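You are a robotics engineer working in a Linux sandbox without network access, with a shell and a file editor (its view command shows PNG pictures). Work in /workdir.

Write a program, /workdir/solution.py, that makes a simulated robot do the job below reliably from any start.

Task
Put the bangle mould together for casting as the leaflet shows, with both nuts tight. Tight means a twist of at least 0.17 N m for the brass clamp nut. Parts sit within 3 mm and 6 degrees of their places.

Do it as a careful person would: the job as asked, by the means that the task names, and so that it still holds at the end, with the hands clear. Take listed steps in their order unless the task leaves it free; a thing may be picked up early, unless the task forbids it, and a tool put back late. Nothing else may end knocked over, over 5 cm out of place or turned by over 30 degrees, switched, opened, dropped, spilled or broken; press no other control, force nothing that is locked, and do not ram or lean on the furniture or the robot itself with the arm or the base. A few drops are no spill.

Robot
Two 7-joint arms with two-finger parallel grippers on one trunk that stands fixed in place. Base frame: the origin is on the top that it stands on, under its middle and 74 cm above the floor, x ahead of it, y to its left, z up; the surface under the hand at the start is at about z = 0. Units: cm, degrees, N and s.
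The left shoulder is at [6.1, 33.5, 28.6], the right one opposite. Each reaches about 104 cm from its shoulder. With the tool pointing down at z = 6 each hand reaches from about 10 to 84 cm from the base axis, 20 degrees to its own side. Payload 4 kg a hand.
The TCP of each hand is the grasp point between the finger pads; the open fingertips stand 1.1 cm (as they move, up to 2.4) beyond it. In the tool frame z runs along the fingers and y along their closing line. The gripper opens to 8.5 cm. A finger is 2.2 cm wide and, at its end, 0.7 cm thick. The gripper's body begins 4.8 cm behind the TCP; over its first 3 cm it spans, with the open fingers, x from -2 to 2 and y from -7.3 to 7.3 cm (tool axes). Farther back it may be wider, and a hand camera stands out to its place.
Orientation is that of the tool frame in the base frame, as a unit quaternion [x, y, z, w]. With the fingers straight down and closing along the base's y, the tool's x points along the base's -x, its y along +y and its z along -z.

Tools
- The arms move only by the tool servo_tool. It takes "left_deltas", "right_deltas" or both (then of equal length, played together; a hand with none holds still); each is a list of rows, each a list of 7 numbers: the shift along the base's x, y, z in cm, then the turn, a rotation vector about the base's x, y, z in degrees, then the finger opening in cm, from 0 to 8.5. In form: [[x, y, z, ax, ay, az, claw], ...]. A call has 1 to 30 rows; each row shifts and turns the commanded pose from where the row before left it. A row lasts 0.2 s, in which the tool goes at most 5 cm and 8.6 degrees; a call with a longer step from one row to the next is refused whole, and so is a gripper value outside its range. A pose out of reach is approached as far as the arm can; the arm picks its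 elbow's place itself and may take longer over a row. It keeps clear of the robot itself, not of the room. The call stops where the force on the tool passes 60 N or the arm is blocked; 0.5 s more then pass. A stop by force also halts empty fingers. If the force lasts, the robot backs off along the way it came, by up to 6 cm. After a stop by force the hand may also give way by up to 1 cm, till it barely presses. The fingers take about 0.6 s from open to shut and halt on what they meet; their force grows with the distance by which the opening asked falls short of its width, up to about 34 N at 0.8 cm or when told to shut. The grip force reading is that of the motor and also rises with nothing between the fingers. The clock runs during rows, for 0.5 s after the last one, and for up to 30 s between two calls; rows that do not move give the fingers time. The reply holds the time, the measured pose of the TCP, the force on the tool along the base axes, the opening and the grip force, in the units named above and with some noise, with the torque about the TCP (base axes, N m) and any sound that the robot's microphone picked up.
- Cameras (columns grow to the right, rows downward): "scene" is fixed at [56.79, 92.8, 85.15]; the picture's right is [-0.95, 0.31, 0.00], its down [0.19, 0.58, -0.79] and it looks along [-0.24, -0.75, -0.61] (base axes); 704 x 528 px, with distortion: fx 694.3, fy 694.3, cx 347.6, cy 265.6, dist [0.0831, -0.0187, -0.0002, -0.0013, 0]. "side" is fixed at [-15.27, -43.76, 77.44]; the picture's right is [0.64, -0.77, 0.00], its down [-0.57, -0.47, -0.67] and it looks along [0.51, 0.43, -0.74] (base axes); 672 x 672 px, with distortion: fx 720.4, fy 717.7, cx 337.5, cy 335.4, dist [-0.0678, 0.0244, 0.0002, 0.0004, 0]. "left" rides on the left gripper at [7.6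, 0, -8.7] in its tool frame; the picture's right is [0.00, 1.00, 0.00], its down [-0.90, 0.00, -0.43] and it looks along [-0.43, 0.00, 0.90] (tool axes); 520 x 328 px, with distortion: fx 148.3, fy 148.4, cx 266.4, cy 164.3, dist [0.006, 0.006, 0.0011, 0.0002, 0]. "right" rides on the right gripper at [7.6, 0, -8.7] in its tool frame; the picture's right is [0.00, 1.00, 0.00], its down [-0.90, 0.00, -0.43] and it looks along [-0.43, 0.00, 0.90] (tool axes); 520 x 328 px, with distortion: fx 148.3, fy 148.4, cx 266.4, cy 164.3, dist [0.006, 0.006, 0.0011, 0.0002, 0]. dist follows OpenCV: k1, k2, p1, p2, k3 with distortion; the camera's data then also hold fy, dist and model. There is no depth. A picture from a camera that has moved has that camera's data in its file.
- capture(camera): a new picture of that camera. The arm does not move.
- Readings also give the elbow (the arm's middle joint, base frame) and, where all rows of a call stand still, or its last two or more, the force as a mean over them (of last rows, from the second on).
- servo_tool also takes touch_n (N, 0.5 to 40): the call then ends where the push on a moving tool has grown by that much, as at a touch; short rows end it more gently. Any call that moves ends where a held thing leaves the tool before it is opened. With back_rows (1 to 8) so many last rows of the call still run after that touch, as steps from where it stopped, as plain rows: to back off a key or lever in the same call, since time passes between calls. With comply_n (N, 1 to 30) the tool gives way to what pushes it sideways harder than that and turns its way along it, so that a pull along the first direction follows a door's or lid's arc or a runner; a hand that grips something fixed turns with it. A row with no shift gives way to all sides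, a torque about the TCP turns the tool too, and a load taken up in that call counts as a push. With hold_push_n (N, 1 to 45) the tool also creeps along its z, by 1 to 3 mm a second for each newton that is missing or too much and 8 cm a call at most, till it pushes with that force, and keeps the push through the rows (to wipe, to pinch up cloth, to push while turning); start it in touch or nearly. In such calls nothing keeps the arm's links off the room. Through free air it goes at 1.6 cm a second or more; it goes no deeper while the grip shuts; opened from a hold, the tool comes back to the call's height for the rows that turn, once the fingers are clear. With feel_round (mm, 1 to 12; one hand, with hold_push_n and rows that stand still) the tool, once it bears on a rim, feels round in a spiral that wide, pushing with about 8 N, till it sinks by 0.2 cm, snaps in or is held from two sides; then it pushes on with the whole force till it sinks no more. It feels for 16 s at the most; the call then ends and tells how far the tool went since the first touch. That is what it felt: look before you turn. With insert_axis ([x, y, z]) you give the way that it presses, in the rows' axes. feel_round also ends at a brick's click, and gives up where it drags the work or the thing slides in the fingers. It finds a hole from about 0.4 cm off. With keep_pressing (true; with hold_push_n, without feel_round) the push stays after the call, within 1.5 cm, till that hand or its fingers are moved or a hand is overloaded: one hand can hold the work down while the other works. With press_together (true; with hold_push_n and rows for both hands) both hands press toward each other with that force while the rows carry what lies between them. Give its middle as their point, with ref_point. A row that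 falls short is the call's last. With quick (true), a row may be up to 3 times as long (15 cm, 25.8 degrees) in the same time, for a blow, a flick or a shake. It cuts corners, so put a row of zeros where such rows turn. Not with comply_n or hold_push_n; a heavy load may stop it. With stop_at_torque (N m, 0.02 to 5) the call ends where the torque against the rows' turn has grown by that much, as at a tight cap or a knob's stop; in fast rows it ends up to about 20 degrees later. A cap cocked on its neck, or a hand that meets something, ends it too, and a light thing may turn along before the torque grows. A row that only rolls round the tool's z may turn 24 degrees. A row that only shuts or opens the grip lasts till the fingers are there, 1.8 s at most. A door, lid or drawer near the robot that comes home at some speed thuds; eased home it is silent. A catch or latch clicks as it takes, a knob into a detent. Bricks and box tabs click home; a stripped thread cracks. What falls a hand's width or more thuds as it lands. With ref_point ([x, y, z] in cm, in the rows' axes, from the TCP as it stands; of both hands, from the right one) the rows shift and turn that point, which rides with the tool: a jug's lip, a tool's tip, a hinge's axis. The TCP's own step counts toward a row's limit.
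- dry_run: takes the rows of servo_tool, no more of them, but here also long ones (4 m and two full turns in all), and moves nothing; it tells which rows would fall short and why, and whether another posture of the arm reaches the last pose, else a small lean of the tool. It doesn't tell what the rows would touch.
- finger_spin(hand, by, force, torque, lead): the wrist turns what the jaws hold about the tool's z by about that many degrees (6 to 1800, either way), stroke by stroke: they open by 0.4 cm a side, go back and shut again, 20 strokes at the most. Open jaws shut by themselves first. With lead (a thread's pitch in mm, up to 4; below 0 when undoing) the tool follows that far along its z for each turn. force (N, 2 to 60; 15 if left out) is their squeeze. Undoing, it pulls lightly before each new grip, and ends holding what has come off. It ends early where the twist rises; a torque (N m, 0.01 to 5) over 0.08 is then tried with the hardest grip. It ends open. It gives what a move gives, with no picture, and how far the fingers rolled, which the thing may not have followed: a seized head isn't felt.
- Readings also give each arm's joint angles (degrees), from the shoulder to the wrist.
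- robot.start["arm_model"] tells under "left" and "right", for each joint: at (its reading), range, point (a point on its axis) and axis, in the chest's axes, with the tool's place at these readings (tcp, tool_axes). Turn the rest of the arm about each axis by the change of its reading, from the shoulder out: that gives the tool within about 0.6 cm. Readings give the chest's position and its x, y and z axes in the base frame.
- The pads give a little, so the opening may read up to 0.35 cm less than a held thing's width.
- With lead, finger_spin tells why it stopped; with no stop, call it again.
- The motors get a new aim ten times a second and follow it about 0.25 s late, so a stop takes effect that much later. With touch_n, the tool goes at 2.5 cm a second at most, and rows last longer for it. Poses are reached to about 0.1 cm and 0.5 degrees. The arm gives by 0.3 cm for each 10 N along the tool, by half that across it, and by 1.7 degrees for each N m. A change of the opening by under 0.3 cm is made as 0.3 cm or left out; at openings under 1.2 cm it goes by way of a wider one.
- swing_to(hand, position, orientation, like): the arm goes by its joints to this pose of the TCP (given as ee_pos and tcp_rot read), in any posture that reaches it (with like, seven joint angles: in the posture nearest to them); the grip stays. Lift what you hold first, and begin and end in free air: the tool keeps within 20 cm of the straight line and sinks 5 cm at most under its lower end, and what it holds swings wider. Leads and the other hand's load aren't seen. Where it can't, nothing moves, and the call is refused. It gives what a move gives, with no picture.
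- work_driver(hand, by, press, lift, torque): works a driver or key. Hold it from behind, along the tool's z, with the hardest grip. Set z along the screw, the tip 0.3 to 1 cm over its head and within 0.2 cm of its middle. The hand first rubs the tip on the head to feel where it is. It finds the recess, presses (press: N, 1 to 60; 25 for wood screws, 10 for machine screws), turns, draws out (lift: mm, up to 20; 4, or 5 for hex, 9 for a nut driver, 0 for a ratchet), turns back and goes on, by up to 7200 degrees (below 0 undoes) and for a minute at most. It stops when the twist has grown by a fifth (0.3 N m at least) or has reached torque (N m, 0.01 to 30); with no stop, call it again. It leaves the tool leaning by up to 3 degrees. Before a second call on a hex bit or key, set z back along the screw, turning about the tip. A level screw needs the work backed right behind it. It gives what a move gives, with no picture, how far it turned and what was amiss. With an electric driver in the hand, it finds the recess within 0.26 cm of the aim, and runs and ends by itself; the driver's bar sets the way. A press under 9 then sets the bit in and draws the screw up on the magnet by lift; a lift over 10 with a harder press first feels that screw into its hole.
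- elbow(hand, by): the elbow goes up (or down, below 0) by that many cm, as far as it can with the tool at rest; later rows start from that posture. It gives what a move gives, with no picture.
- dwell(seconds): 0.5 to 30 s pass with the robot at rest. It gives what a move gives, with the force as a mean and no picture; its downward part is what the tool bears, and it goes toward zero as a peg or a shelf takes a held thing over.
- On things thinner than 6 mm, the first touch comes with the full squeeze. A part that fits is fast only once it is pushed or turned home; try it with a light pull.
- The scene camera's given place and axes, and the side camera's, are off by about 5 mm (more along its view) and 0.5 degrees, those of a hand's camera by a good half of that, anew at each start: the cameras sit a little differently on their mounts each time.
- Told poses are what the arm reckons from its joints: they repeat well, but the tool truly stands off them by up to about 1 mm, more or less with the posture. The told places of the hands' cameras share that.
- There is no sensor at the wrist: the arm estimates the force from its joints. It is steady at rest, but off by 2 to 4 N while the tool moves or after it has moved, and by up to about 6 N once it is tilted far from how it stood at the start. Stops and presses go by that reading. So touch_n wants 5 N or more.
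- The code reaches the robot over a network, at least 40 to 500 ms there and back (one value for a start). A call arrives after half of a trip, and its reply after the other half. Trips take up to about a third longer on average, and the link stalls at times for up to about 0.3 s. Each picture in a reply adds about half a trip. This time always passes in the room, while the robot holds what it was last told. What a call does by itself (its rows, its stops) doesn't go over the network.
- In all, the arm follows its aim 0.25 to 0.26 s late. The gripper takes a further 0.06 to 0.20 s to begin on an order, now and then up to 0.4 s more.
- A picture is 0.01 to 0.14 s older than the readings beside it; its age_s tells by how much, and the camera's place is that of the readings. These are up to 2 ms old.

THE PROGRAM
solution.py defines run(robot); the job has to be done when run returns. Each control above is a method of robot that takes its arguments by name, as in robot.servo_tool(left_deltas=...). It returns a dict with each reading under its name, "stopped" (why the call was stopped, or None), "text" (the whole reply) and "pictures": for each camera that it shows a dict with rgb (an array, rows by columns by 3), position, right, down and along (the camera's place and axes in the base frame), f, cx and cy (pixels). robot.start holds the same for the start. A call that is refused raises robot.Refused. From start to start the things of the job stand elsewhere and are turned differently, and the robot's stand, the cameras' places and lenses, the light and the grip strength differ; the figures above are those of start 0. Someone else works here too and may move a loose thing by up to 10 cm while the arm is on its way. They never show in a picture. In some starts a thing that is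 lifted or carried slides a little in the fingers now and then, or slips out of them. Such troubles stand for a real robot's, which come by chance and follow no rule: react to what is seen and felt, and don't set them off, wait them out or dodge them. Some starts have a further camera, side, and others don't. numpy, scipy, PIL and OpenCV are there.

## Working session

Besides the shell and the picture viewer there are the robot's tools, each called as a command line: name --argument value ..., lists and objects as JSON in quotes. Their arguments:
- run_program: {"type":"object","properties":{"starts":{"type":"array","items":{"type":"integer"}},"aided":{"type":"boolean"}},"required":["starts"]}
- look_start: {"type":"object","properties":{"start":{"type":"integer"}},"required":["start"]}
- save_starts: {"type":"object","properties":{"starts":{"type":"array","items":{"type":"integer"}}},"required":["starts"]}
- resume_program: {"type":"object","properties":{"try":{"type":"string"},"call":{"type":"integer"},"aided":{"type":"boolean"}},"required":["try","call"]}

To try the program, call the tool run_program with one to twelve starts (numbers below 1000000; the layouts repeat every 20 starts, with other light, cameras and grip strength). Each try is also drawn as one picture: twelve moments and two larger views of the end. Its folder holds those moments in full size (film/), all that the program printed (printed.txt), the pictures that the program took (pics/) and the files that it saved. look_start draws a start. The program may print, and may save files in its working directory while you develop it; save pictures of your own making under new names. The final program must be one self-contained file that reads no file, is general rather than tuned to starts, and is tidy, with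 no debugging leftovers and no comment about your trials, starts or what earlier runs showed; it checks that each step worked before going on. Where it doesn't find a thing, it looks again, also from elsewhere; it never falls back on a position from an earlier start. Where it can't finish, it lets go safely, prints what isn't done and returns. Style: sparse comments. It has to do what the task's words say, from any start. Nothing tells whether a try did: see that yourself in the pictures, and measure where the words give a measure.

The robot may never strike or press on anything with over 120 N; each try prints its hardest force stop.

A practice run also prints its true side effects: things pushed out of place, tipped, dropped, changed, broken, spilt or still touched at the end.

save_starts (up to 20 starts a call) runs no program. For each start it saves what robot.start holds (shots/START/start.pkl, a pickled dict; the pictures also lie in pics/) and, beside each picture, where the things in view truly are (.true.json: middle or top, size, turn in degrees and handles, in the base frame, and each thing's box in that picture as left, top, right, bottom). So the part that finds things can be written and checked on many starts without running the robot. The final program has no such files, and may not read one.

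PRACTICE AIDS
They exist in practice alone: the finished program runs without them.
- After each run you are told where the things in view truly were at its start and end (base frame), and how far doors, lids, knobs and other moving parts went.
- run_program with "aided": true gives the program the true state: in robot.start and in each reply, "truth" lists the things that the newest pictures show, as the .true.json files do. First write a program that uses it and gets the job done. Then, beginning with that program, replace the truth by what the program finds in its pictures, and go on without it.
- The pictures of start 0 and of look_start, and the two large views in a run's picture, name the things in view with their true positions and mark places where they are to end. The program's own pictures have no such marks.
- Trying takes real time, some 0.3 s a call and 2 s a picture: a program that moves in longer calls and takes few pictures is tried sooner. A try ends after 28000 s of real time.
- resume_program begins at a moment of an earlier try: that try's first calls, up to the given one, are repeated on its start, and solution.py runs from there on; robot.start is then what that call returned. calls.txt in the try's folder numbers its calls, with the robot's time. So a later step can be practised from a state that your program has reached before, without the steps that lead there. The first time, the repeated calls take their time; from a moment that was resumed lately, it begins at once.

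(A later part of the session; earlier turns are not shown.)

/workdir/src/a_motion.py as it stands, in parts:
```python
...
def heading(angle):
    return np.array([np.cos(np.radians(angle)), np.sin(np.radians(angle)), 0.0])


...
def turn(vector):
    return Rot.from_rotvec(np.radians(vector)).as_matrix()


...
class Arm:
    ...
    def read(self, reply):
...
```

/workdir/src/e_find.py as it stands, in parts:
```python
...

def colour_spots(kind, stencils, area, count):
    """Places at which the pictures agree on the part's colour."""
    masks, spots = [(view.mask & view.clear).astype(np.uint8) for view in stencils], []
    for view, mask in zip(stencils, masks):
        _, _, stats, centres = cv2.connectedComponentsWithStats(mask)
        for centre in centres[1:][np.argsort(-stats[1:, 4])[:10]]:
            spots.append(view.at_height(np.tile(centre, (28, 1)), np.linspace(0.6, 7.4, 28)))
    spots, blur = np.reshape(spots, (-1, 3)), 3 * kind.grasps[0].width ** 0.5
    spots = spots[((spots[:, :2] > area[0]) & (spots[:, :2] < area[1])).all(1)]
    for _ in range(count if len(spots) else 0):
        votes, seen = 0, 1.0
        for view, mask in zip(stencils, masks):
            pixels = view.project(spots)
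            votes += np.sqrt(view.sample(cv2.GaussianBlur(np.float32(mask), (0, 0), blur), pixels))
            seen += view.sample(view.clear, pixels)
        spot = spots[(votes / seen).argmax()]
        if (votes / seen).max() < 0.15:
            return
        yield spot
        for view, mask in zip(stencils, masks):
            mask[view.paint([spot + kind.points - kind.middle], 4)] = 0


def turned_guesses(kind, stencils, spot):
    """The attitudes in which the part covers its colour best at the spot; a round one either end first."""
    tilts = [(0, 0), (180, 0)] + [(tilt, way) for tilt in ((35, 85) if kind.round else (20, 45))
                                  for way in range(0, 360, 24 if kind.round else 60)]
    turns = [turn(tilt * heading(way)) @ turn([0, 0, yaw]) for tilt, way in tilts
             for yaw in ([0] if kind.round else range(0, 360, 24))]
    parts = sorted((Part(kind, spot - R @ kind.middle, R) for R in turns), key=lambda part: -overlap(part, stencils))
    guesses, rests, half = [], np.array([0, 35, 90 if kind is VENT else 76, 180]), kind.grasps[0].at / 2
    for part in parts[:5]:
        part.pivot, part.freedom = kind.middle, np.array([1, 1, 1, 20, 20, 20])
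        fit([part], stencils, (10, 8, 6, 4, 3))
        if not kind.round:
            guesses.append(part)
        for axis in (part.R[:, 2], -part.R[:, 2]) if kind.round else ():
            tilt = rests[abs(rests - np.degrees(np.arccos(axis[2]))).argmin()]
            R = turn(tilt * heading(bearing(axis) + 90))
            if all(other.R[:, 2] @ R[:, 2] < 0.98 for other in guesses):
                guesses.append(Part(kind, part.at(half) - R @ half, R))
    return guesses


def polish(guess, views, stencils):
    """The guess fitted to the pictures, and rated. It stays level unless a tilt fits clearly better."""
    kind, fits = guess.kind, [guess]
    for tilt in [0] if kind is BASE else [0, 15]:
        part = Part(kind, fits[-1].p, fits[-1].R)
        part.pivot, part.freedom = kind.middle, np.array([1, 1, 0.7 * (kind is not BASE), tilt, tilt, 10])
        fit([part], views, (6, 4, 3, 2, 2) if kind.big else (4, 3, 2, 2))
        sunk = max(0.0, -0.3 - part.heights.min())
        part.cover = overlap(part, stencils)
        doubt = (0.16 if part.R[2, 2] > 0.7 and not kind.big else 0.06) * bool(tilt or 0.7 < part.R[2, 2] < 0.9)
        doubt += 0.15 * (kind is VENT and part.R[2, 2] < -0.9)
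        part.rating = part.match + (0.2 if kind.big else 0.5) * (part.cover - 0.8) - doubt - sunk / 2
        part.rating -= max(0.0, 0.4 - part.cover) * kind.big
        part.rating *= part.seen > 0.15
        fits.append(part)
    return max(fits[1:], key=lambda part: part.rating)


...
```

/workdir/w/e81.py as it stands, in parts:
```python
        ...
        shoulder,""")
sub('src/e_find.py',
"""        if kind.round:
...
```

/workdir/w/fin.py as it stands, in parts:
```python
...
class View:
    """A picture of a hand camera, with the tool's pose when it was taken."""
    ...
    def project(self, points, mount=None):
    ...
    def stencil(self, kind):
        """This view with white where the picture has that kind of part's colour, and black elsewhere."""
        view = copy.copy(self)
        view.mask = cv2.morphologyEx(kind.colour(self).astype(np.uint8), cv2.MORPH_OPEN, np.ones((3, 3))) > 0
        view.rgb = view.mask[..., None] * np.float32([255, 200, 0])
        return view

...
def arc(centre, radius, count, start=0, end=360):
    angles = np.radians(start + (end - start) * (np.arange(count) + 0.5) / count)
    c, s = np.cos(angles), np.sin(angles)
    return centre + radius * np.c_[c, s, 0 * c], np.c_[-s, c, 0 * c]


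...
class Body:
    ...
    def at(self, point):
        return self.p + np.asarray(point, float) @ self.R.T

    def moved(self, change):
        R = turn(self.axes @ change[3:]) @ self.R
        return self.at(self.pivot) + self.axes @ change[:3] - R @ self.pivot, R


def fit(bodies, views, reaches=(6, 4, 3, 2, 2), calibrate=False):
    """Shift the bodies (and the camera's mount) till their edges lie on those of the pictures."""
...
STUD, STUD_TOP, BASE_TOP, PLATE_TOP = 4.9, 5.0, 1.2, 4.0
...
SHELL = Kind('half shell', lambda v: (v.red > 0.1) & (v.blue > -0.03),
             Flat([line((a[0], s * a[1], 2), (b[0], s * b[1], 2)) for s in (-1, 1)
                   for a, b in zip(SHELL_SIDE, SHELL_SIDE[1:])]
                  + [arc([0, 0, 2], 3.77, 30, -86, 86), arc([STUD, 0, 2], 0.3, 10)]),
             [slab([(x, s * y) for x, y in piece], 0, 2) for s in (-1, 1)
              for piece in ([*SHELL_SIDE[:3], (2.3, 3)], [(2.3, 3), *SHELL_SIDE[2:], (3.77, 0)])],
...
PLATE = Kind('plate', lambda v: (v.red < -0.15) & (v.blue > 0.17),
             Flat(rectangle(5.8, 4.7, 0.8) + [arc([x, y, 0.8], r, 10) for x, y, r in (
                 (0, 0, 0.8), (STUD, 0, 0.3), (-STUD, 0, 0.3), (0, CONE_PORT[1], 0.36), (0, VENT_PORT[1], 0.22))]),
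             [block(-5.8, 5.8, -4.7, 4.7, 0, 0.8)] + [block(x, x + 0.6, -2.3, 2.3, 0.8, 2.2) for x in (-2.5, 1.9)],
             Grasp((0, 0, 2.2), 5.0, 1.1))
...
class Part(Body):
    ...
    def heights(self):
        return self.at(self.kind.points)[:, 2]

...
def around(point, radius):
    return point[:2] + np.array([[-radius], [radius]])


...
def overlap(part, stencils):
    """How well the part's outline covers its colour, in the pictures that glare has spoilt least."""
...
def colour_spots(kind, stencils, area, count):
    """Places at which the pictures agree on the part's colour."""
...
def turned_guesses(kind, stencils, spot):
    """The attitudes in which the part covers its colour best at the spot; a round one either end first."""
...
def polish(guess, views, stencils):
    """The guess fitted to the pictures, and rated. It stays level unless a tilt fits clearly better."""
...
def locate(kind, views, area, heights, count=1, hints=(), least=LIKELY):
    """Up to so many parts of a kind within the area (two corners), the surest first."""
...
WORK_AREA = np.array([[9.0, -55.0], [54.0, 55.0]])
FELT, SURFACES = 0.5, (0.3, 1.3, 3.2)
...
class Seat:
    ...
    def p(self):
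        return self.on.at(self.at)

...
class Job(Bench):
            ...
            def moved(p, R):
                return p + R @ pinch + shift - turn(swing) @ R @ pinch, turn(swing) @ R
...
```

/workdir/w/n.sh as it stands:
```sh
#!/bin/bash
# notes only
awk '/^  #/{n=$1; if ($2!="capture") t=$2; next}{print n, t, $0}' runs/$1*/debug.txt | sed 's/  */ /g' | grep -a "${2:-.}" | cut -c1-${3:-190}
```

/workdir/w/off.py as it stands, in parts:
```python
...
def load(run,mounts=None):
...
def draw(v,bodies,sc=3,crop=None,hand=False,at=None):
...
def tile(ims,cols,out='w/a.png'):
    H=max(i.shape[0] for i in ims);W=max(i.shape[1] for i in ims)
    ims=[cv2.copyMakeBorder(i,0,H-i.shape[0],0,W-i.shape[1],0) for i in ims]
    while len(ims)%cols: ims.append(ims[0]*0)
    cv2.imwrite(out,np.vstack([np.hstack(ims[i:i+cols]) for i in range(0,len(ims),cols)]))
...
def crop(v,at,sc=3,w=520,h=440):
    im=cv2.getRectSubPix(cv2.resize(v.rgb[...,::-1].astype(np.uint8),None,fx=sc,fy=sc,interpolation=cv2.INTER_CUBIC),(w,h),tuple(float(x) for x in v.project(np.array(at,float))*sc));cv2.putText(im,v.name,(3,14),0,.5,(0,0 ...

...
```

View /workdir/runs/044_start132/film.png

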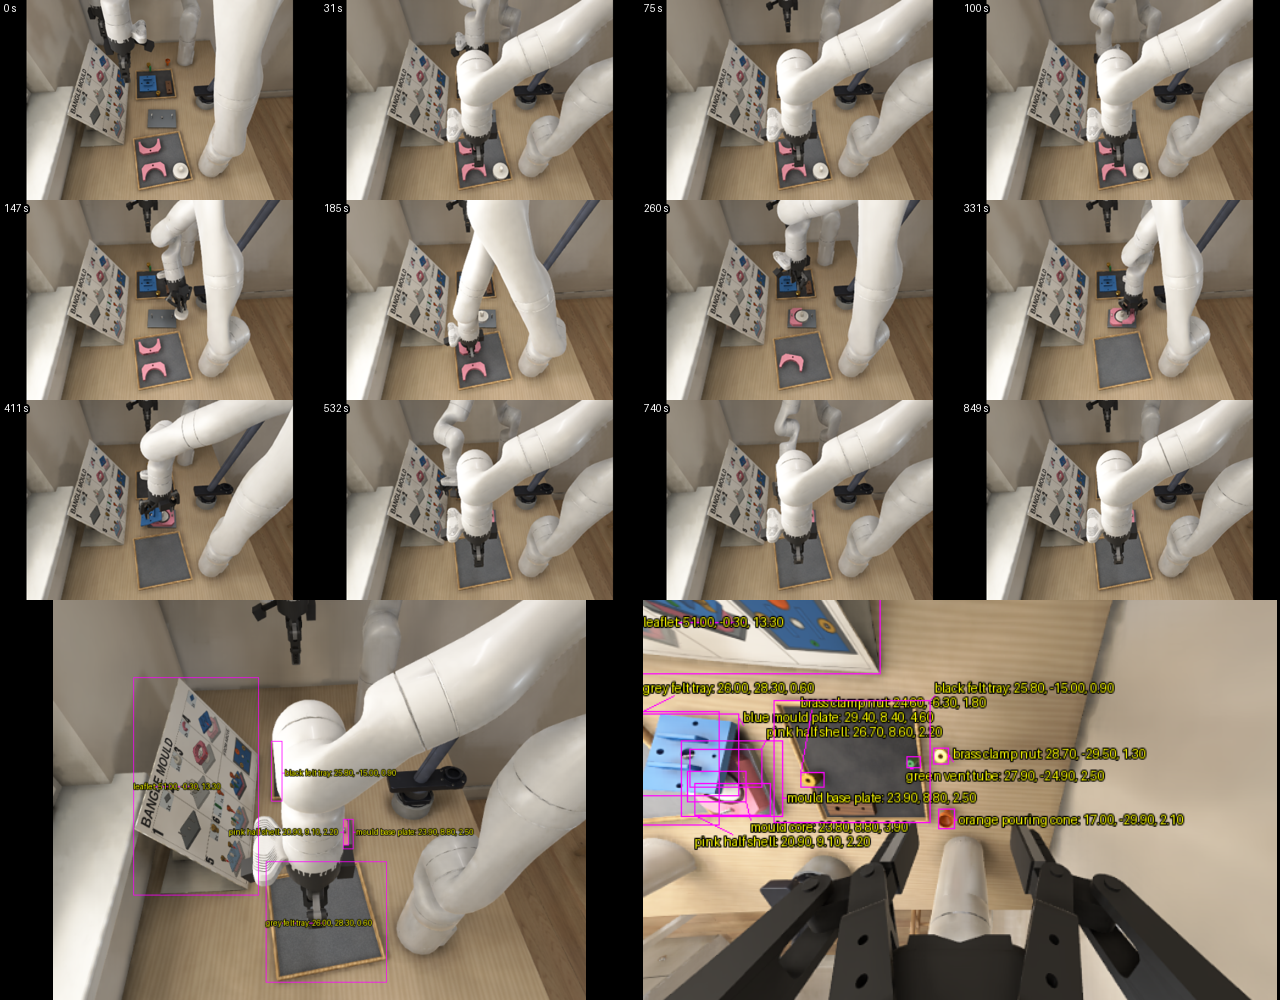

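```bash
cd /workdir && w/n.sh 044_start132 . 250 | awk '$1>="#190" && $1<="#312" && length($1)==4' | grep -v route | cut -c1-250
```

```text
#190 363.1 track base [ 0.01 -0.03 0. ] -0.05 m0.92 s0.49
#190 363.1 shell [-0.05 -0.04 1.2 ] 0.23 m0.86
#190 363.1 shell [-0.1 0.09 1.2 ] 1.50 m0.83
#190 363.1 locate half shell [20.64 9.15 2.15] t0 y175.2 r0.98 m0.89 c0.87; [20.65 9.16 2.14] t1 y175.1 r0.94 m0.90 c0.87;
#190 363.1 PICK plate right [ 29.8 -14.99 3.74 180.09 0. ] [ 36.83 30.29 0. 133.79 0.01 15.92 -36.74] 
#197 376.5 locate plate [ 29.81 -14.96 1.3 ] t0 y-90.0 r1.01 m0.89 c0.96; [ 29.81 -14.96 1.29] t0 y-90.0 r1.00 m0.89 c0.96;
#197 376.5 ports [0.24 0.22 0.22] [0.64 0.67 0.69] [ True False True]
#203 385.7 in hand [-0.02 -0. 0.01] -0.0 0.85 [0.85 0.85]
#205 387.4 in hand [ 0. -0. 0.] -0.0 0.84 [0.84 0.85]
#208 393.1 in hand [0.11 0. 0.67] -0.6 0.77 CHANGED [0.64 0.77]
#210 395.0 in hand [ 0.04 -0. -0.02] 0.0 0.85 [0.85 0.85]
#211 396.5 TROUBLE the right arm: stopped in row 4 (right hand): the held thing left the tool; the commanded pose is now the measured one
#213 399.9 shed 0.0 26.1
#228 427.4 track base [0.08 0.06 0. ] 0.32 m0.60 s0.26
#228 427.4 shell [ 0.12 -0.09 1.2 ] 0.99 m0.87
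#228 427.4 shell [-0.09 0.06 1.2 ] 3.52 m0.33
#228 427.4 locate plate [29.14 8.4 2.43] t0 y173.3 r0.44 m0.44 c0.79; [28.36 6.94 6.2 ] t46 y-87.1 r0.37 m0.37 c0.80;
#228 427.4 ports [1. 0.99 0. 0.81 0. 0. ] [1.02 0.53 0. 0.93 0. 0. ] [ True True False True False False]
#228 427.4 locate nut [ 28.67 -29.48 1.33] t0 y0.0 r0.72 m0.78 c0.68; [ 28.67 -29.49 1.32] t0 y0.0 r0.72 m0.78 c0.68; [24.58 -6.23 1.93] t0 y0.0 r0.55 m0.79 c0.33;
#228 427.4 locate vent tube [ 27.9 -24.76 2.52] t0 y0.0 r0.85 m0.84 c0.82; [ 27.9 -24.77 2.52] t0 y0.0 r0.85 m0.84 c0.82;
#228 427.4 spigot 0 0
#228 427.4 locate pouring cone [ 16.94 -29.86 2.24] t0 y0.0 r0.74 m0.75 c0.77; [ 16.94 -29.86 2.24] t0 y0.0 r0.74 m0.75 c0.77;
#228 427.4 DRAG right [ 29.53 6.86 6.25 285. 0. ] [-0.26 0.97 0. ]
#234 452.4 locate plate [28.85 8.41 3.79] t0 y-5.5 r0.39 m0.31 c0.80; [28.24 8.2 1.46] t0 y175.8 r0.35 m0.34 c0.87;
#234 452.4 TROUBLE the plate is not where it was
#248 492.9 track base [ 0.13 -0.36 0. ] -1.62 m0.39 s0.33
#248 492.9 track base [ 3.15 -0.8 0. ] -0.00 m0.52 s0.32
#248 492.9 track base [ 5.67 14.6 0. ] -349.30 m0.46 s0.29
#248 492.9 track base [-2.39 15.57 0. ] -79.24 m0.37 s0.25
#248 492.9 track base [-0.5 14.25 0. ] -347.17 m0.00 s0.00
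#248 492.9 TROUBLE the mould is not to be seen
#261 517.1 track base [-0.03 -0.18 0. ] 0.37 m0.39 s0.44
#261 517.1 track base [3.5 0. 0. ] -3.17 m0.00 s0.00
#261 517.1 track base [ 5.74 14.63 0. ] -349.47 m0.62 s0.44
#261 517.1 shell [0.21 0.24 1.2 ] -2.74 m0.12
#261 517.1 shell [-0.66 0.39 1.2 ] 1.54 m0.22
#261 517.1 locate plate [29.17 8.3 4.34] t32 y-3.4 r0.80 m0.83 c0.94; [29.47 8.83 5.15] t39 y15.1 r0.32 m0.38 c0.81;
#261 517.1 ports [0.42 0.48 0.54 0.42 0.34 0.34] [0.72 0.8 0.79 0.69 0.66 0.69] [ True True True True True True]
#261 517.1 locate nut [ 28.67 -29.48 1.47] t0 y-0.0 r0.76 m0.80 c0.71; [ 28.67 -29.48 1.46] t0 y-0.0 r0.76 m0.80 c0.71; [24.57 -6.26 1.93] t0 y0.0 r0.68 m0.74 c0.68;
#261 517.1 locate vent tube [ 27.88 -24.86 2.48] t0 y0.0 r0.83 m0.83 c0.81; [ 27.88 -24.86 2.48] t0 y0.0 r0.83 m0.83 c0.81;
#261 517.1 spigot 6 0
#261 517.1 locate pouring cone [ 16.96 -29.94 2.34] t0 y0.0 r0.78 m0.75 c0.85; [ 16.96 -29.94 2.34] t0 y0.0 r0.78 m0.75 c0.85;
#261 517.1 PICK plate right [ 29.92 8.26 6.53 264.7 0. ] [59.73 39.62 0. 98.82 0.01 41.57 24.98] RELAY 
#267 536.1 locate plate [29.24 8.27 4.37] t32 y-4.5 r0.80 m0.74 c0.96; [28.98 8.32 4.58] t30 y-3.6 r0.53 m0.49 c0.92;
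#267 536.1 ports [0.34 0.44 0.43] [0.65 0.68 0.65] [ True True True]
#270 545.0 TROUBLE something is in the way of the plate
#270 545.0 PICK plate right [ 30. 8.41 6.77 264.96 15. ] [63.28 47.74 0. 82.27 6.11 64.1 18.34] RELAY 
#277 555.5 locate plate [29.22 8.33 4.42] t32 y-4.4 r0.82 m0.77 c0.97; [29.27 8.7 5.57] t32 y-4.0 r0.37 m0.33 c0.87;
#277 555.5 ports [0.27 0.42 0.4 ] [0.65 0.64 0.73] [False False True]
#280 564.1 TROUBLE something is in the way of the plate
#280 564.1 PICK plate right [29.95 8.08 6.82 85.61 15. ] [ 54.61 34.35 0. 113.51 -22.23 20.62 -128.93] RELAY 
#288 583.3 locate plate [29.24 8.33 4.41] t32 y-3.5 r0.82 m0.77 c0.97; [29.08 8.1 5.11] t34 y-0.5 r0.44 m0.40 c0.93;
#288 583.3 ports [0.47 0.28 0.32] [0.69 0.6 0.59] [False False True]
#291 592.1 TROUBLE something is in the way of the plate
#291 592.1 PICK plate right [ 29.98 8.29 6.6 265.2 0. ] [59.68 39.6 0. 98.67 0.01 41.73 25.52] RELAY 
#298 613.5 locate plate [29.22 8.35 4.38] t32 y-4.4 r0.84 m0.79 c0.95; [29.22 8.35 4.38] t32 y-4.3 r0.84 m0.79 c0.95;
#298 613.5 ports [0.31 0.43 0.41] [0.65 0.69 0.68] [ True True True]
#301 622.9 TROUBLE something is in the way of the plate
#301 622.9 PICK plate right [29.93 7.84 6.83 85.85 30. ] [ 47.92 34.38 0. 126.46 -105.98 18.65 -39.15] RELAY 
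#309 642.2 locate plate [29.28 8.33 4.5 ] t32 y-3.1 r0.76 m0.70 c0.97; [29.62 10.91 1.51] t0 y85.5 r0.38 m0.37 c0.83;
#309 642.2 ports [1.01 0.28 0.36] [0. 0. 0.57] [False False True]
#312 651.3 TROUBLE something is in the way of the plate
#312 651.3 PICK plate left [ 30.05 8.74 6.95 265.48 30. ] [ 19.05 30.74 0. 139.67 -87.58 28.97 -19.44] RELAY 
```

```bash
cd /workdir && cat > w/t82.py <<'EOF'
exec(open('w/off.py').read())
arms,V,log=load('044_start132')
print(sorted(k for k in V if 200<k<300))
ks=[k for k in sorted(V) if 205<k<290]
ks=[k for k in ks if np.linalg.norm(V[k].tool_p[:2]-[28,8])<16][:12]
tile([crop(V[k],[28,8.5,4],3,440,380) for k in ks],4)
EOF
python w/t82.py
```

```text
[203, 205, 208, 210, 217, 219, 221, 224, 226, 228, 230, 232, 234, 237, 239, 241, 244, 246, 248, 251, 253, 255, 257, 259, 261, 263, 265, 267, 273, 275, 277, 284, 286, 288, 294, 296, 298]
```

View /workdir/w/a.png

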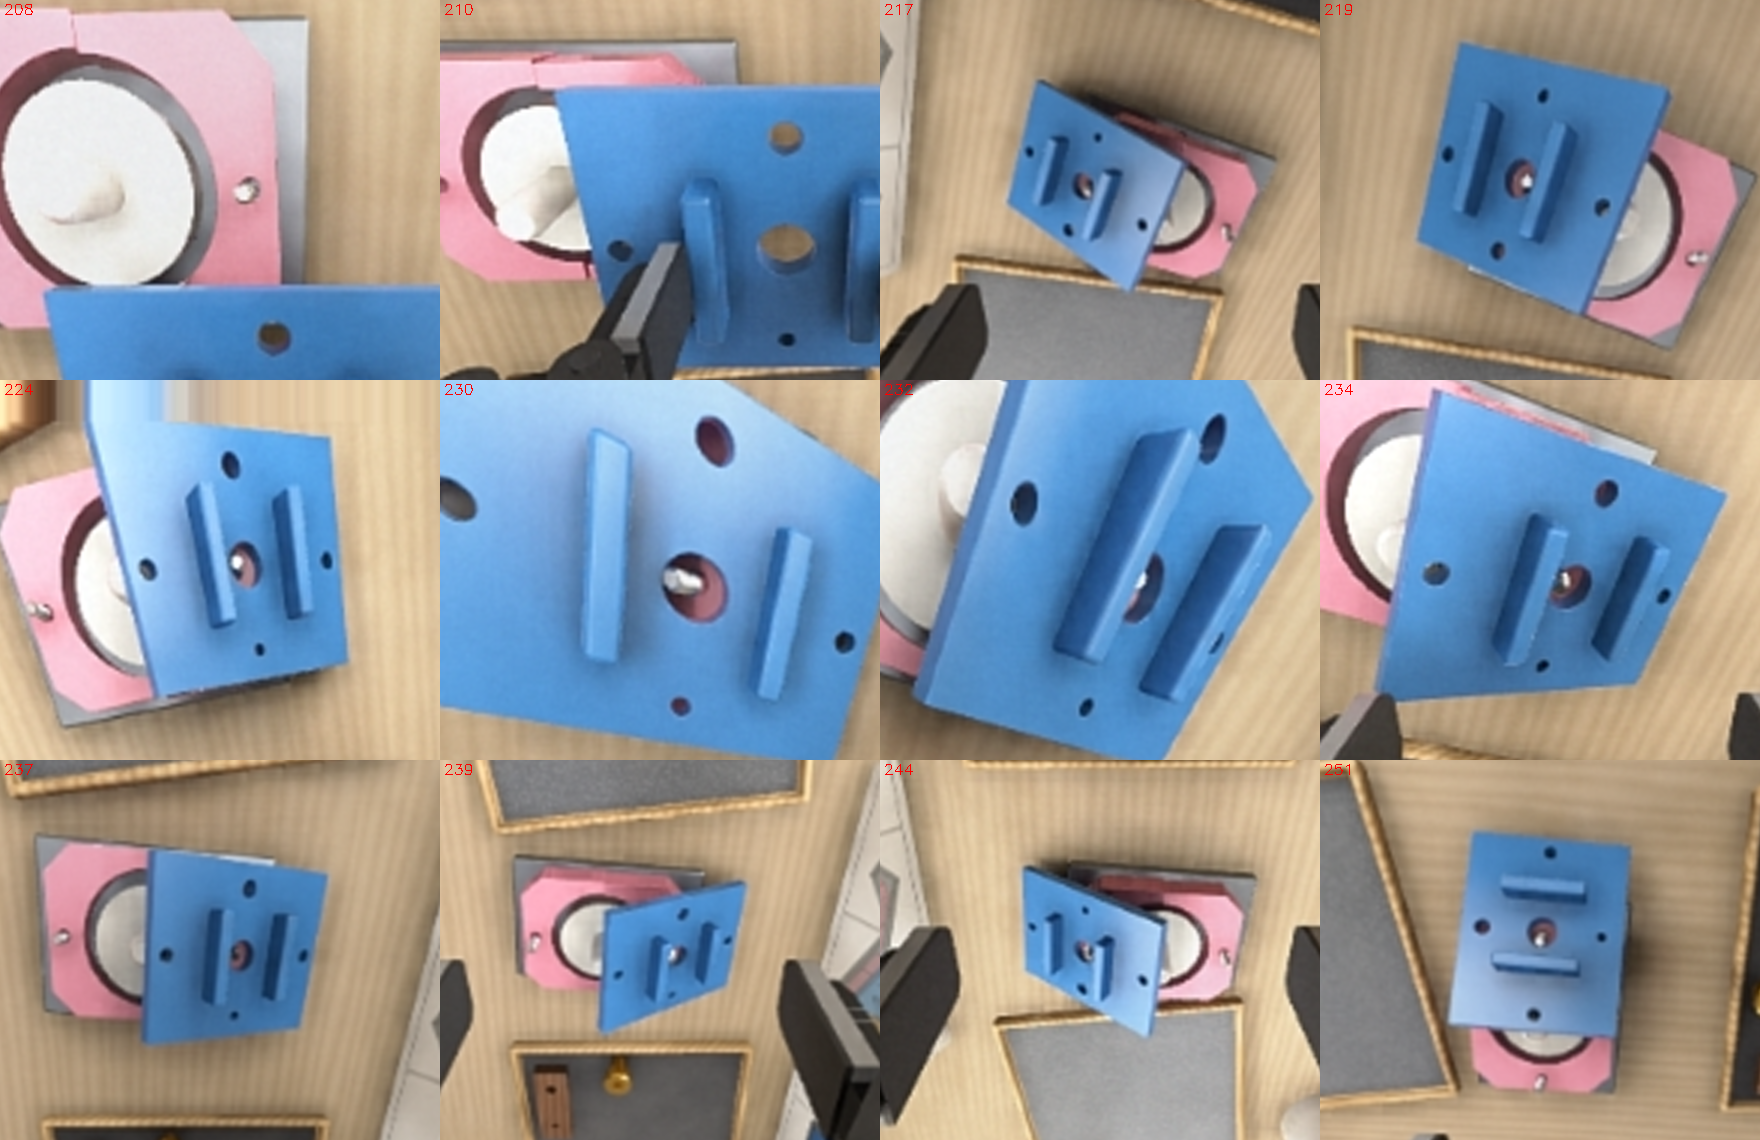

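```bash
cd /workdir && grep -a "^  #\(26[7-9]\|270\|27[7-9]\|280\|28[89]\|29[01]\|299\|30[01]\|31[0-2]\) " runs/044_start132/debug.txt | cut -c1-260
```

```text
  #267 capture {'camera': 'right'}
  #268 541.6 servo_tool r  [30.02, 8.15, 11.55] F [-0.9, 0.1, 1.2] T [0.02, -0.17, -0.07] w 6.19 0.0 J [58, 35, -2, 96, 1, 49, 24]
  #269 542.6 servo_tool r  [30.03, 8.14, 11.54] F [-0.9, 0.0, 1.3] T [0.05, -0.14, -0.08] w 6.19 0.0 J [58, 35, -2, 96, 1, 49, 25]
  #270 545.0 servo_tool r {'touch_n': 7} [30.08, 8.16, 8.02] F [-0.7, 1.3, 3.2] T [-0.19, -0.13, -0.08] w 6.19 0.1 J [58, 38, -2, 98, 2, 44, 24] stopped in row 9 (right hand): the force on the tool changed by as much as was asked; the commanded pose now lies o
  #277 capture {'camera': 'right'}
  #278 560.7 servo_tool r  [29.97, 8.45, 11.76] F [-0.9, -0.8, 0.0] T [0.09, -0.14, -0.08] w 6.19 0.1 J [63, 44, -1, 80, 6, 70, 19]
  #279 561.7 servo_tool r  [29.97, 8.44, 11.77] F [-1.0, -0.9, 0.1] T [0.14, -0.15, -0.07] w 6.19 0.0 J [63, 44, -1, 80, 6, 70, 19]
  #280 564.1 servo_tool r {'touch_n': 7} [30.02, 8.44, 8.26] F [-0.8, 1.4, 2.2] T [-0.25, -0.02, 0.04] w 6.19 0.1 J [63, 46, -1, 82, 7, 66, 19] stopped in row 9 (right hand): the force on the tool changed by as much as was asked; the commanded pose now lies on
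  #288 capture {'camera': 'right'}
  #289 588.4 servo_tool r  [30.02, 8.04, 11.8] F [0.2, 0.4, -0.3] T [0.01, 0.0, -0.14] w 6.19 0.1 J [54, 28, -2, 111, -14, 28, -138]
  #290 589.5 servo_tool r  [30.02, 8.04, 11.79] F [0.2, 0.4, -0.3] T [0.01, 0.01, -0.14] w 6.19 0.0 J [54, 28, -2, 111, -14, 28, -138]
  #291 592.1 servo_tool r {'touch_n': 7} [30.01, 8.06, 8.28] F [-0.8, -0.2, 3.0] T [-0.1, -0.15, 0.09] w 6.19 0.0 J [53, 33, -3, 113, -16, 22, -136] stopped in row 10 (right hand): the force on the tool changed by as much as was asked; the commanded pose now l
  #299 619.1 servo_tool r  [29.91, 8.27, 11.57] F [0.1, -0.4, 1.5] T [-0.02, -0.04, 0.02] w 6.19 0.1 J [59, 35, -2, 96, 1, 49, 25]
  #300 620.2 servo_tool r  [29.92, 8.28, 11.57] F [0.1, -0.4, 1.5] T [-0.01, -0.01, 0.02] w 6.19 0.1 J [59, 35, -2, 96, 1, 49, 25]
  #301 622.9 servo_tool r {'touch_n': 7} [30.03, 8.24, 8.03] F [0.6, 0.0, 2.1] T [-0.01, -0.05, 0.01] w 6.19 0.1 J [58, 38, -2, 98, 1, 44, 25] stopped in row 10 (right hand): the force on the tool changed by as much as was asked; the commanded pose now lies on
  #310 647.8 servo_tool r  [30.0, 7.8, 11.81] F [-1.3, -0.4, 2.3] T [-0.16, -0.06, -0.09] w 6.19 0.1 J [38, 28, -13, 124, -69, 12, -77]
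  #311 648.8 servo_tool r  [30.01, 7.8, 11.81] F [-1.3, -0.5, 2.2] T [-0.16, -0.06, -0.09] w 6.19 0.1 J [38, 28, -13, 124, -69, 12, -77]
  #312 651.3 servo_tool r {'touch_n': 7} [30.02, 7.79, 8.35] F [0.9, -1.7, 2.6] T [-0.11, 0.13, -0.01] w 6.19 0.1 J [19, 40, -40, 125, -73, -7, -68] stopped in row 9 (right hand): the force on the tool changed by as much as was asked; the commanded pose now li
```

```bash
cd /workdir && cat > w/t83.py <<'EOF'
exec(open('w/off.py').read())
arms,V,log=load('044_start132')
truthP=None
for name,ks,area in (('s1',[217,219,221,224,226,228],WORK_AREA),('close',[230,232,234],around(np.array([29,8.4,0]),13)),('s2',[237,239,241,244,246,248],WORK_AREA),('s3',[251,253,255,257,259,261],WORK_AREA),('c2',[263,265,267],around(np.array([29,8.4,0]),13))):
    views=[V[k] for k in ks];t=time.time()
    st=[v.stencil(PLATE) for v in views]
    for spot in colour_spots(PLATE,st,area,2):
        print(name,'spot',spot)
        for g in turned_guesses(PLATE,st,spot):
            q=polish(g,views,st);print('   ',g.middle,f't{np.degrees(np.arccos(g.R[2,2])):.0f} y{g.yaw:.0f} m{g.match:.2f} o{overlap(g,st):.2f} ->',q.middle,f't{np.degrees(np.arccos(min(1,q.R[2,2]))):.0f} y{q.yaw:.0f} r{q.rating:.2f}')
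    print(time.time()-t)
EOF
python w/t83.py
```

```text
s1 spot [28.487  6.632  7.4  ]
    [28.717  6.581  8.088] t56 y-104 m0.21 o0.74 -> [28.854  6.644  8.103] t56 y-104 r0.34
    [28.487  7.532  5.571] t37 y95 m0.23 o0.83 -> [28.557  7.363  5.511] t39 y94 r0.34
    [28.741  6.571  8.24 ] t56 y75 m0.20 o0.73 -> [28.868  6.611  8.156] t56 y76 r0.34
    [28.299  6.944  6.147] t45 y-81 m0.20 o0.81 -> [28.419  6.949  6.148] t46 y-84 r0.34
    [28.683  7.63   6.768] t27 y-97 m0.27 o0.76 -> [28.618  7.949  6.127] t27 y-95 r0.31
s1 spot [ 46.056 -16.974   3.37 ]
    [ 44.798 -16.386   5.018] t43 y155 m0.13 o0.33 -> [ 44.432 -16.053   5.196] t43 y152 r-0.03
    [ 47.142 -16.915   2.16 ] t12 y-90 m0.27 o0.35 -> [ 46.128 -16.574   3.748] t12 y-89 r0.27
    [ 44.757 -16.091   5.217] t46 y-22 m0.14 o0.34 -> [ 44.007 -15.4     5.998] t45 y-19 r0.09
    [ 47.741 -16.893   1.254] t10 y90 m0.28 o0.35 -> [ 47.243 -16.925   1.748] t10 y90 r0.28
    [ 46.922 -18.043   1.847] t16 y-25 m0.11 o0.49 -> [ 46.694 -17.824   2.109] t16 y-24 r0.19
5.56760835647583
close spot [27.182  8.241  7.4  ]
    [26.998  8.553  7.469] t41 y20 m0.13 o0.72 -> [26.938  8.56   7.586] t42 y20 r0.17
    [27.083  8.486  7.367] t42 y-173 m0.10 o0.71 -> [27.122  8.497  7.349] t43 y-173 r0.17
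    [27.029  8.271  7.381] t42 y-84 m0.09 o0.71 -> [27.056  8.245  7.239] t42 y-85 r0.21
    [27.267  7.95   7.212] t41 y87 m0.05 o0.70 -> [27.225  7.923  7.262] t41 y88 r0.16
    [26.924  8.423  7.172] t47 y-157 m0.12 o0.72 -> [27.006  8.426  7.134] t47 y-157 r0.25
close spot [41.876  8.337  7.4  ]
    [41.651  6.891  6.624] t40 y22 m0.07 o0.07 -> [41.827  7.125  6.35 ] t40 y23 r-0.25
    [41.181  9.18   7.721] t40 y-155 m0.08 o0.04 -> [41.212  9.067  7.652] t41 y-158 r-0.22
    [40.746  8.991  8.153] t40 y166 m0.12 o0.05 -> [40.616  8.845  8.309] t41 y164 r-0.30
    [42.328  7.945  7.142] t40 y-83 m0.05 o0.04 -> [42.425  8.166  7.019] t40 y-80 r-0.32
    [40.717  8.741  8.573] t53 y-11 m0.06 o0.03 -> [40.763  8.956  8.477] t53 y-9 r-0.24
3.3103458881378174
s2 spot [28.229 10.437  6.896]
    [28.533  9.297  5.968] t15 y87 m0.29 o0.75 -> [28.575  9.43   5.977] t15 y87 r0.40
    [28.539  9.329  6.005] t16 y-93 m0.29 o0.75 -> [28.584  9.432  5.974] t16 y-93 r0.40
    [28.532  9.272  5.934] t15 y87 m0.29 o0.75 -> [28.579  9.383  5.846] t15 y87 r0.40
    [28.539  9.328  6.   ] t16 y-93 m0.29 o0.75 -> [28.585  9.426  5.964] t16 y-93 r0.40
    [28.538  9.311  5.977] t15 y-93 m0.29 o0.75 -> [28.581  9.422  5.967] t15 y-93 r0.40
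s2 spot [ 47.004 -13.84    2.363]
    [ 48.083 -13.435   1.526] t25 y25 m0.22 o0.61 -> [ 47.717 -13.324   2.08 ] t25 y22 r-0.26
    [ 47.166 -13.517   2.016] t18 y-170 m0.15 o0.55 -> [ 47.139 -13.834   1.441] t12 y-168 r0.01
    [ 47.364 -13.878   1.913] t20 y-154 m0.18 o0.58 -> [ 47.142 -13.67    2.591] t20 y-156 r0.19
    [ 47.56  -13.472   2.275] t24 y-160 m0.20 o0.61 -> [ 47.366 -13.565   2.402] t24 y-163 r-0.13
    [ 47.53  -13.485   1.712] t14 y9 m0.16 o0.54 -> [ 47.319 -13.759   1.42 ] t9 y12 r0.18
5.393507480621338
s3 spot [29.231  9.579  5.637]
    [29.343  9.028  6.795] t20 y-95 m0.13 o0.75 -> [29.444  9.116  6.881] t20 y-94 r0.25
    [29.609  9.349  5.561] t23 y88 m0.14 o0.74 -> [29.671  9.336  5.462] t23 y87 r0.27
    [29.141  8.24   4.298] t32 y-5 m0.48 o0.94 -> [29.173  8.299  4.334] t32 y-5 r0.80
    [29.584  9.176  5.28 ] t40 y165 m0.22 o0.79 -> [29.534  8.964  5.469] t40 y164 r0.31
    [29.102  8.748  6.624] t35 y75 m0.19 o0.76 -> [29.122  8.965  7.042] t39 y73 r0.29
s3 spot [ 43.516 -14.979   2.363]
    [ 43.274 -15.194   1.607] t47 y35 m0.08 o0.24 -> [ 43.065 -15.019   1.754] t47 y37 r-1.91
    [ 43.423 -15.274   1.485] t47 y-139 m0.08 o0.25 -> [ 43.512 -14.864   1.37 ] t47 y-137 r-1.99
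    [ 43.195 -15.422   2.112] t45 y-163 m0.07 o0.27 -> [ 43.553 -15.276   1.76 ] t45 y-163 r-1.98
    [ 43.577 -14.803   2.093] t51 y53 m0.08 o0.29 -> [ 43.419 -14.979   2.092] t51 y53 r-1.44
    [ 43.269 -15.158   2.014] t48 y92 m0.10 o0.29 -> [ 43.328 -15.073   1.646] t48 y93 r-2.02
5.892765522003174
c2 spot [27.266  9.355  7.4  ]
    [27.592  9.098  7.71 ] t44 y11 m0.09 o0.62 -> [27.633  9.129  7.708] t44 y11 r0.12
    [27.334  9.054  7.956] t43 y-171 m0.11 o0.63 -> [27.317  9.115  8.02 ] t43 y-173 r0.12
    [27.383  8.769  7.317] t17 y4 m0.09 o0.64 -> [27.415  8.799  7.373] t17 y3 r0.21
    [27.288  9.251  6.687] t38 y-163 m0.08 o0.66 -> [27.283  9.243  6.713] t38 y-164 r0.16
    [27.549  9.143  8.661] t48 y-173 m0.09 o0.57 -> [27.567  9.052  8.691] t48 y-172 r0.22
c2 spot [41.963  7.415  6.896]
    [42.156  8.044  6.74 ] t44 y-14 m0.21 o0.13 -> [42.111  7.972  6.687] t44 y-18 r-0.11
    [41.576  7.289  6.915] t44 y141 m0.15 o0.13 -> [41.411  7.173  6.982] t44 y141 r-0.14
    [42.044  7.327  6.547] t44 y172 m0.15 o0.11 -> [42.087  7.173  6.507] t44 y172 r-0.18
    [41.127  7.613  7.429] t43 y9 m0.09 o0.10 -> [41.062  7.578  7.194] t43 y13 r-0.13
    [42.192  7.394  6.443] t44 y-102 m0.17 o0.11 -> [42.057  7.279  6.498] t45 y-101 r-0.18
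3.001755952835083
```

```bash
cd /workdir && cat w/t71.py; cat w/t20.py; cat w/grab.py; cat w/dbg.py
```

```text
# regression of small-part finding: t71.py RUNGLOB
exec(open('w/off.py').read());import re
last=[]
def note(*a):
    if a[0]=='   locate': last[:]=a[2:]
KN={k.name:k for k in STEPS}
def tl(g): return np.degrees(np.arccos(np.clip(g.R[2,2],-1,1)))
for pat in sys.argv[1:]:
  for d in sorted(glob.glob(f'runs/{pat}')):
    arms,V,log=load(d[5:]);n=int(d.split('start')[1]);caps=[];R={};pick=False
    L=open(d+'/debug.txt').read().split('\n')
    if not L[0].startswith('DRAG'):
        sv=[V[c] for c in sorted(V) if V[c].tool_p[2]>20 and abs(V[c].tool_p[0]-27)<1.5][:6]
        for kind in (NUT,VENT,CONE):
            T=[t for t in truth(n) if t.kind is kind];F=locate(kind,sv,WORK_AREA,SURFACES,len(T),least=POSSIBLE)
            for t in T:
                f=min(F,key=lambda f:np.linalg.norm(f.middle-t.middle),default=None)
                if f is None or np.linalg.norm((f.middle-t.middle)[:2])>.8 or f.R[:,2]@t.R[:,2]<.9: print(d[5:],'SURVEY',kind.name,t.middle,'t%.0f'%tl(t),*last)
                else: R.setdefault('s'+kind.name[:4],[]).append(round(f.rating,2))
    for l in L:
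        m=re.match(r'  #(\d+) capture',l)
        if m: caps.append(int(m[1]))
        if l.startswith(('PICK','DRAG')): caps=[];pick=True
        m=re.match(r'   locate (\S.*?) \[(.*?)\] t(\d+) y(\S+) r(\S+)',l)
        if m and pick and not KN[m[1]].big and caps:
            kind=KN[m[1]];mid=np.array(m[2].split(),float);t=int(m[3]);A=turn(t*heading(float(m[4])+90));h=Part(kind,mid-A@kind.middle,A)
            F=locate(kind,[V[c] for c in caps[-3:]],around(mid,2.5),{.3,round(h.heights.min(),1)},hints=[h,Part(kind,h.p+1.2*UP,A)])
            if not F or np.linalg.norm(F[0].middle-mid)>.2 or F[0].R[:,2]@A[:,2]<.98: print(d[5:],caps[-1],m[1],mid,t,m[5],'->',*last)
            else: R.setdefault(kind.name[:4],[]).append(round(F[0].rating-float(m[5]),2))
        if m: pick=False
    print(d[5:],str(R).replace('np.float64','').replace('(','').replace(')',''),flush=True)
exec(open('w/off.py').read())
log=pickle.load(open('runs/017_start42/log.pkl','rb'));rob=types.SimpleNamespace(start=log[0][2])
print(rob.start['arm_model']['left']['range'])
def note(*a): pass
for n in map(int,sys.argv[1:]) if len(sys.argv)>1 else range(20):
    job=Job(rob);job.parts=truth(n)
    for p in job.parts:
        if p.kind is BASE: p.p[2]=0
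    room(job,n)
    out=[]
    for kind in STEPS:
        try:
            part,seat,arm,grasp,grip,joints=job.next_move(kind)
            out.append(f'{kind.name[:4]} {arm.side[0]}{grip[4]:.0f}'+' CORNER'*bool(grasp.turned))
            if not seat:
                L=arm.load=Load(part,grasp,grip[:3],frame(*grip[3:]));L.home=grip,joints;job.travel=lambda *a:0;job.set_down=lambda arm,pose:L.follow(pose[:3],frame(*pose[3:]));job.shift(arm);arm.load=None
                part,seat,arm,grasp,grip,joints=job.next_move(kind);out[-1]+=f' RELAY {arm.side[0]}{grip[4]:.0f} {bool(seat)}';seat=seat or job.seats(kind)[0]
        except Trouble as e:
            part=job.loose(kind)[0];out.append(f'{kind.name[:4]} FAIL{part.middle}');seat=job.seats(kind)[0]
        if kind.big: job.vacated.append(np.r_[part.middle[:2],.5])
        part.p,part.R,part.fitted=seat.p,turn([0,0,seat.yaw]),True
    print(n,' | '.join(out))
# grab.py RUN CALL : save the job's state after that call (replaying the run's own code); also writes w/res.py to resume from it
import sys,base64;exec(open('w/replay.py').read())
run,upto=sys.argv[1],int(sys.argv[2]);g,job=replay(run,upto)
if not hasattr(job,'leaflet'):
    o={};exec(open('w/off.py').read(),o);o['room'](job,int(run.split('start')[1]))
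S=dict(start=dict(job.robot.start,pictures={}),leaflet=job.leaflet,sides=job.sides,vacated=job.vacated,
 parts=[(p.kind.name,p.p,p.R,p.fitted,p.shifted,p.tight) for p in job.parts],
 arms=[dict({k:v for k,v in vars(a).items() if k not in('robot','load')},load=a.load and dict({k:v for k,v in vars(a.load).items() if k not in('part','kind','grasp')},i=job.parts.index(a.load.part))) for a in job.arms])
os.makedirs('w/st',exist_ok=True);pickle.dump(S,open(f'w/st/{run}_{upto}.pkl','wb'))
open('w/res.py','w').write(f'''

import pickle, base64
_S = pickle.loads(base64.b64decode({base64.b64encode(pickle.dumps(S))!r}))
'''+open('w/restore.py').read()+'''
_init = Job.__init__
def _new(self, robot):
    robot.start = {**_S['start'], **robot.start}; _init(self, robot); restore(self, _S)
Job.__init__ = _new
Job.begin = lambda self: None
''')


_log = open('debug.txt', 'w', buffering=1)
def note(*a):
    print(*a, file=_log)


class Spy:
    def __init__(self, robot):
        self._r = robot; self.start = robot.start; self.Refused = robot.Refused; self.log = [('start', {}, self.slim(robot.start))]
    def slim(self, o):
        o = dict(o); o['pictures'] = {k: {a: b for a, b in v.items() if a != 'rgb'} for k, v in o.get('pictures', {}).items()}; return o
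    def __getattr__(self, name):
        def call(**kw):
            o = getattr(self._r, name)(**kw)
            self.log.append((name, kw, self.slim(o)))
            h = kw.get('hand') or ('left' if 'left_deltas' in kw else 'right')
            if 't' in o:
                extra = [l for l in o['text'].split('\n') if not l.startswith(('t:', 'left_', 'right_', 'chest', 'left joints', 'right joints'))]
                note(f"  #{len(self.log) - 1} {o['t']} {name} {h[0]}", {k: v for k, v in kw.items() if 'deltas' not in k and k not in ('hand', 'like', 'orientation')} or '', o[h + '_ee_pos'], 'F', o[h + '_contact_force'], 'T', o[h + '_wrist_torque'], 'w', o[h + '_gripper_width'], o[h + '_grip_force'], 'J', [round(j) for j in o[h + '_joint angles']], *extra)
            else:
                note(f"  #{len(self.log) - 1} {name} {kw if name == 'capture' else o['text']}")
            return o
        return call
    def save(self):
        import pickle
        pickle.dump(self.log, open('log.pkl', 'wb'))


_run = run
def run(robot):
    np.set_printoptions(suppress=True, precision=2, linewidth=160)
    spy = Spy(robot)
    try:
        _run(spy)
    finally:
        spy.save()
```

```bash
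cd /workdir && cat > w/t84.py <<'EOF'
# Monte-Carlo: a tilted big part painted into real pictures.  t84.py KIND N [extra.py]
exec(open('w/off.py').read())
def note(*a): pass
if len(sys.argv)>3: exec(open(sys.argv[3]).read())
arms,V,log=load('044_start132')
kind={'plate':PLATE,'shell':SHELL}[sys.argv[1]]
def tl(R): return np.degrees(np.arccos(min(1,R[2,2])))
def painted(v,part,old):
    im=v.rgb.copy();m=cv2.dilate(np.uint8(kind.colour(v)),np.ones((5,5)))>0
    im[m]=(95,92,90)
    big=cv2.resize(im,None,fx=3,fy=3)
    col=np.array((60,130,205) if kind is PLATE else (240,150,160),float)
    def poly(P,c): cv2.fillConvexPoly(big,cv2.convexHull(np.round(((v.project(P)+.5)*3-.5)*8).astype(np.int32)),tuple(c),shift=3)
    order=[[0],[1,2]] if kind is PLATE else [range(4)]
    for group in order:
        for i in group: poly(part.at(kind.bulk[i]),col*.75)
        for i in group: b=kind.bulk[i];poly(part.at(b[b[:,2]>b[:,2].max()-.01]),col)
        if group==[0]:
            for x,y,r in ((0,0,.8),(STUD,0,.3),(-STUD,0,.3),(0,3.45,.4),(0,-3.43,.25)): poly(part.at(arc([x,y,.8],r,16)[0]),col*.25)
    im2=cv2.resize(big,None,fx=1/3,fy=1/3,interpolation=cv2.INTER_AREA);im2[~v.clear]=v.rgb[~v.clear]
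    a=v.arm;a.p,a.opening=v.tool_p,v.opening
    return View(a,dict(v.pic,rgb=im2))
rng=np.random.default_rng(1);ok={'s':0,'c':0};t0=time.time();N=int(sys.argv[2])
for i in range(N):
    R=turn(rng.uniform(12,42)*heading(rng.uniform(0,360)))@turn([0,0,rng.uniform(0,360)])
    for name,ks,c,r in (('s',[[217,219,221,224,226,228],[237,239,241,244,246,248],[251,253,255,257,259,261]][i%3],[27,0],[8,22]),('c',[263,265,267],[29.5,8.3],[2,2])):
        T=Part(kind,np.zeros(3),R);T.p=np.r_[c+rng.uniform(-1,1,2)*r,0]-T.middle*[1,1,0];T.p[2]+=rng.uniform(0,2)-T.heights.min()
        views=[painted(V[k],T,None) for k in ks]
        F=locate(kind,views,WORK_AREA if name=='s' else around(T.middle,13),SURFACES if name=='s' else [.3])
        good=bool(F) and np.linalg.norm(F[0].middle-T.middle)<.6 and F[0].R[:,2]@R[:,2]>.99 and abs(F[0].R[:,0]@R[:,0])>.99
        ok[name]+=good
        if not good: print(i,name,T.middle,'t%.0f'%tl(R),*([F[0].middle,'t%.0f r%.2f'%(tl(F[0].R),F[0].rating)] if F else []),flush=True)
print(ok,'of',N,'%.1f s each'%((time.time()-t0)/N/2))
tile([draw(v,F,1) for v in views],3)
EOF
(python w/t84.py plate 16 > w/o1.txt &  python w/t84.py shell 16 > w/o2.txt; wait); cat w/o1.txt w/o2.txt
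```

```text
0 c [30.811  7.937  5.068] t27
3 c [30.607  8.752  5.068] t20
8 c [30.807  9.842  6.575] t39
10 c [27.924  8.833  5.027] t33
11 s [32.877  5.814  5.923] t34
11 c [28.867  8.475  4.695] t34
15 c [29.454  7.151  5.07 ] t35
{'s': np.int64(15), 'c': np.int64(10)} of 16 5.6 s each
0 c [30.811  7.937  4.147] t27
2 c [31.347  9.199  3.566] t18
3 s [ 27.257 -16.902   3.418] t20 [ 28.447 -18.409   5.587] t83 r0.46
7 c [31.355  6.902  4.851] t34
8 s [19.392  7.632  5.869] t39
8 c [30.807  9.842  5.351] t39
10 s [ 19.093 -10.45    3.931] t33
10 c [27.924  8.833  3.849] t33
12 s [ 20.171 -10.657   5.584] t42 [ 15.863 -11.643   5.561] t62 r0.75
12 c [30.292  6.815  4.811] t42
14 c [31.387  9.399  4.05 ] t15
15 s [30.034  0.016  3.814] t35
15 c [29.454  7.151  3.926] t35
{'s': np.int64(11), 'c': np.int64(8)} of 16 7.8 s eachTraceback (most recent call last):
  File "/workdir/w/t84.py", line 34, in <module>
    tile([draw(v,F,1) for v in views],3)
          ~~~~^^^^^^^
  File "<string>", line 31, in draw
AttributeError: 'View' object has no attribute 'name'
Traceback (most recent call last):
  File "/workdir/w/t84.py", line 34, in <module>
    tile([draw(v,F,1) for v in views],3)
          ~~~~^^^^^^^
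  File "<string>", line 31, in draw
AttributeError: 'View' object has no attribute 'name'
```

```bash
cd /workdir && sed -i '$d' w/t84.py && python - <<'EOF'
import re
s=open('src/e_find.py').read()
cs=s[s.index('def colour_spots'):s.index('def turned_guesses')]
tg=s[s.index('def turned_guesses'):s.index('def polish')]
A=cs.replace("3 * kind.grasps[0].width ** 0.5","25 if kind.big else 3 * kind.grasps[0].width ** 0.5")
open('w/vA.py','w').write(A+tg.replace("(10, 8, 6, 4, 3)","(20, 16, 12, 10, 8, 6, 4, 3)").replace("range(0, 360, 24))]","range(0, 360 if kind is SHELL else 180, 20))]"))
B=tg.replace("range(0, 360, 24))]","range(0, 360 if kind is SHELL else 180, 20))]").replace("""        fit([part], stencils""","""        if kind.big:
            climb(part, stencils)
        fit([part], stencils""")
open('w/vB.py','w').write(A+B+'''
def climb(part, stencils):
    """Shift and turn the part step by step while that makes it cover its colour better."""
    best = overlap(part, stencils)
    for size in (1, 1, 0.6, 0.4):
        for step in size * np.kron(np.diag([1, 1, 1.2, 12, 12, 12]), [[1], [-1]]):
            before = part.p, part.R
            part.p, part.R = part.moved(step)
            cover = overlap(part, stencils)
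            if cover > best:
                best = cover
            else:
                part.p, part.R = before
''')
EOF
(for k in plate shell; do python w/t84.py $k 16 w/vA.py; done > w/o1.txt & for k in plate shell; do python w/t84.py $k 16 w/vB.py; done > w/o2.txt; wait); cat w/o1.txt; echo; cat w/o2.txt
```

```text
3 c [30.607  8.752  5.068] t20
5 c [30.648  7.066  5.087] t27 [30.664  7.05   5.113] t153 r0.81
10 c [27.924  8.833  5.027] t33
11 s [32.877  5.814  5.923] t34
12 c [30.292  6.815  4.817] t42 [30.019  6.909  4.609] t144 r0.54
{'s': np.int64(15), 'c': np.int64(12)} of 16 4.6 s each
3 s [ 27.257 -16.902   3.418] t20 [ 27.436 -17.037   2.537] t0 r0.43
8 s [19.392  7.632  5.869] t39
15 s [30.034  0.016  3.814] t35
{'s': np.int64(13), 'c': np.int64(16)} of 16 8.0 s each

3 c [30.607  8.752  5.068] t20
5 c [30.648  7.066  5.087] t27 [30.664  7.05   5.113] t153 r0.81
10 c [27.924  8.833  5.027] t33
12 c [30.292  6.815  4.817] t42 [30.019  6.909  4.61 ] t144 r0.54
{'s': np.int64(16), 'c': np.int64(12)} of 16 4.9 s each
4 s [19.998  6.218  3.759] t13 [20.155  6.368  4.365] t7 r0.41
5 c [30.648  7.066  4.099] t27
{'s': np.int64(15), 'c': np.int64(15)} of 16 9.1 s each
```

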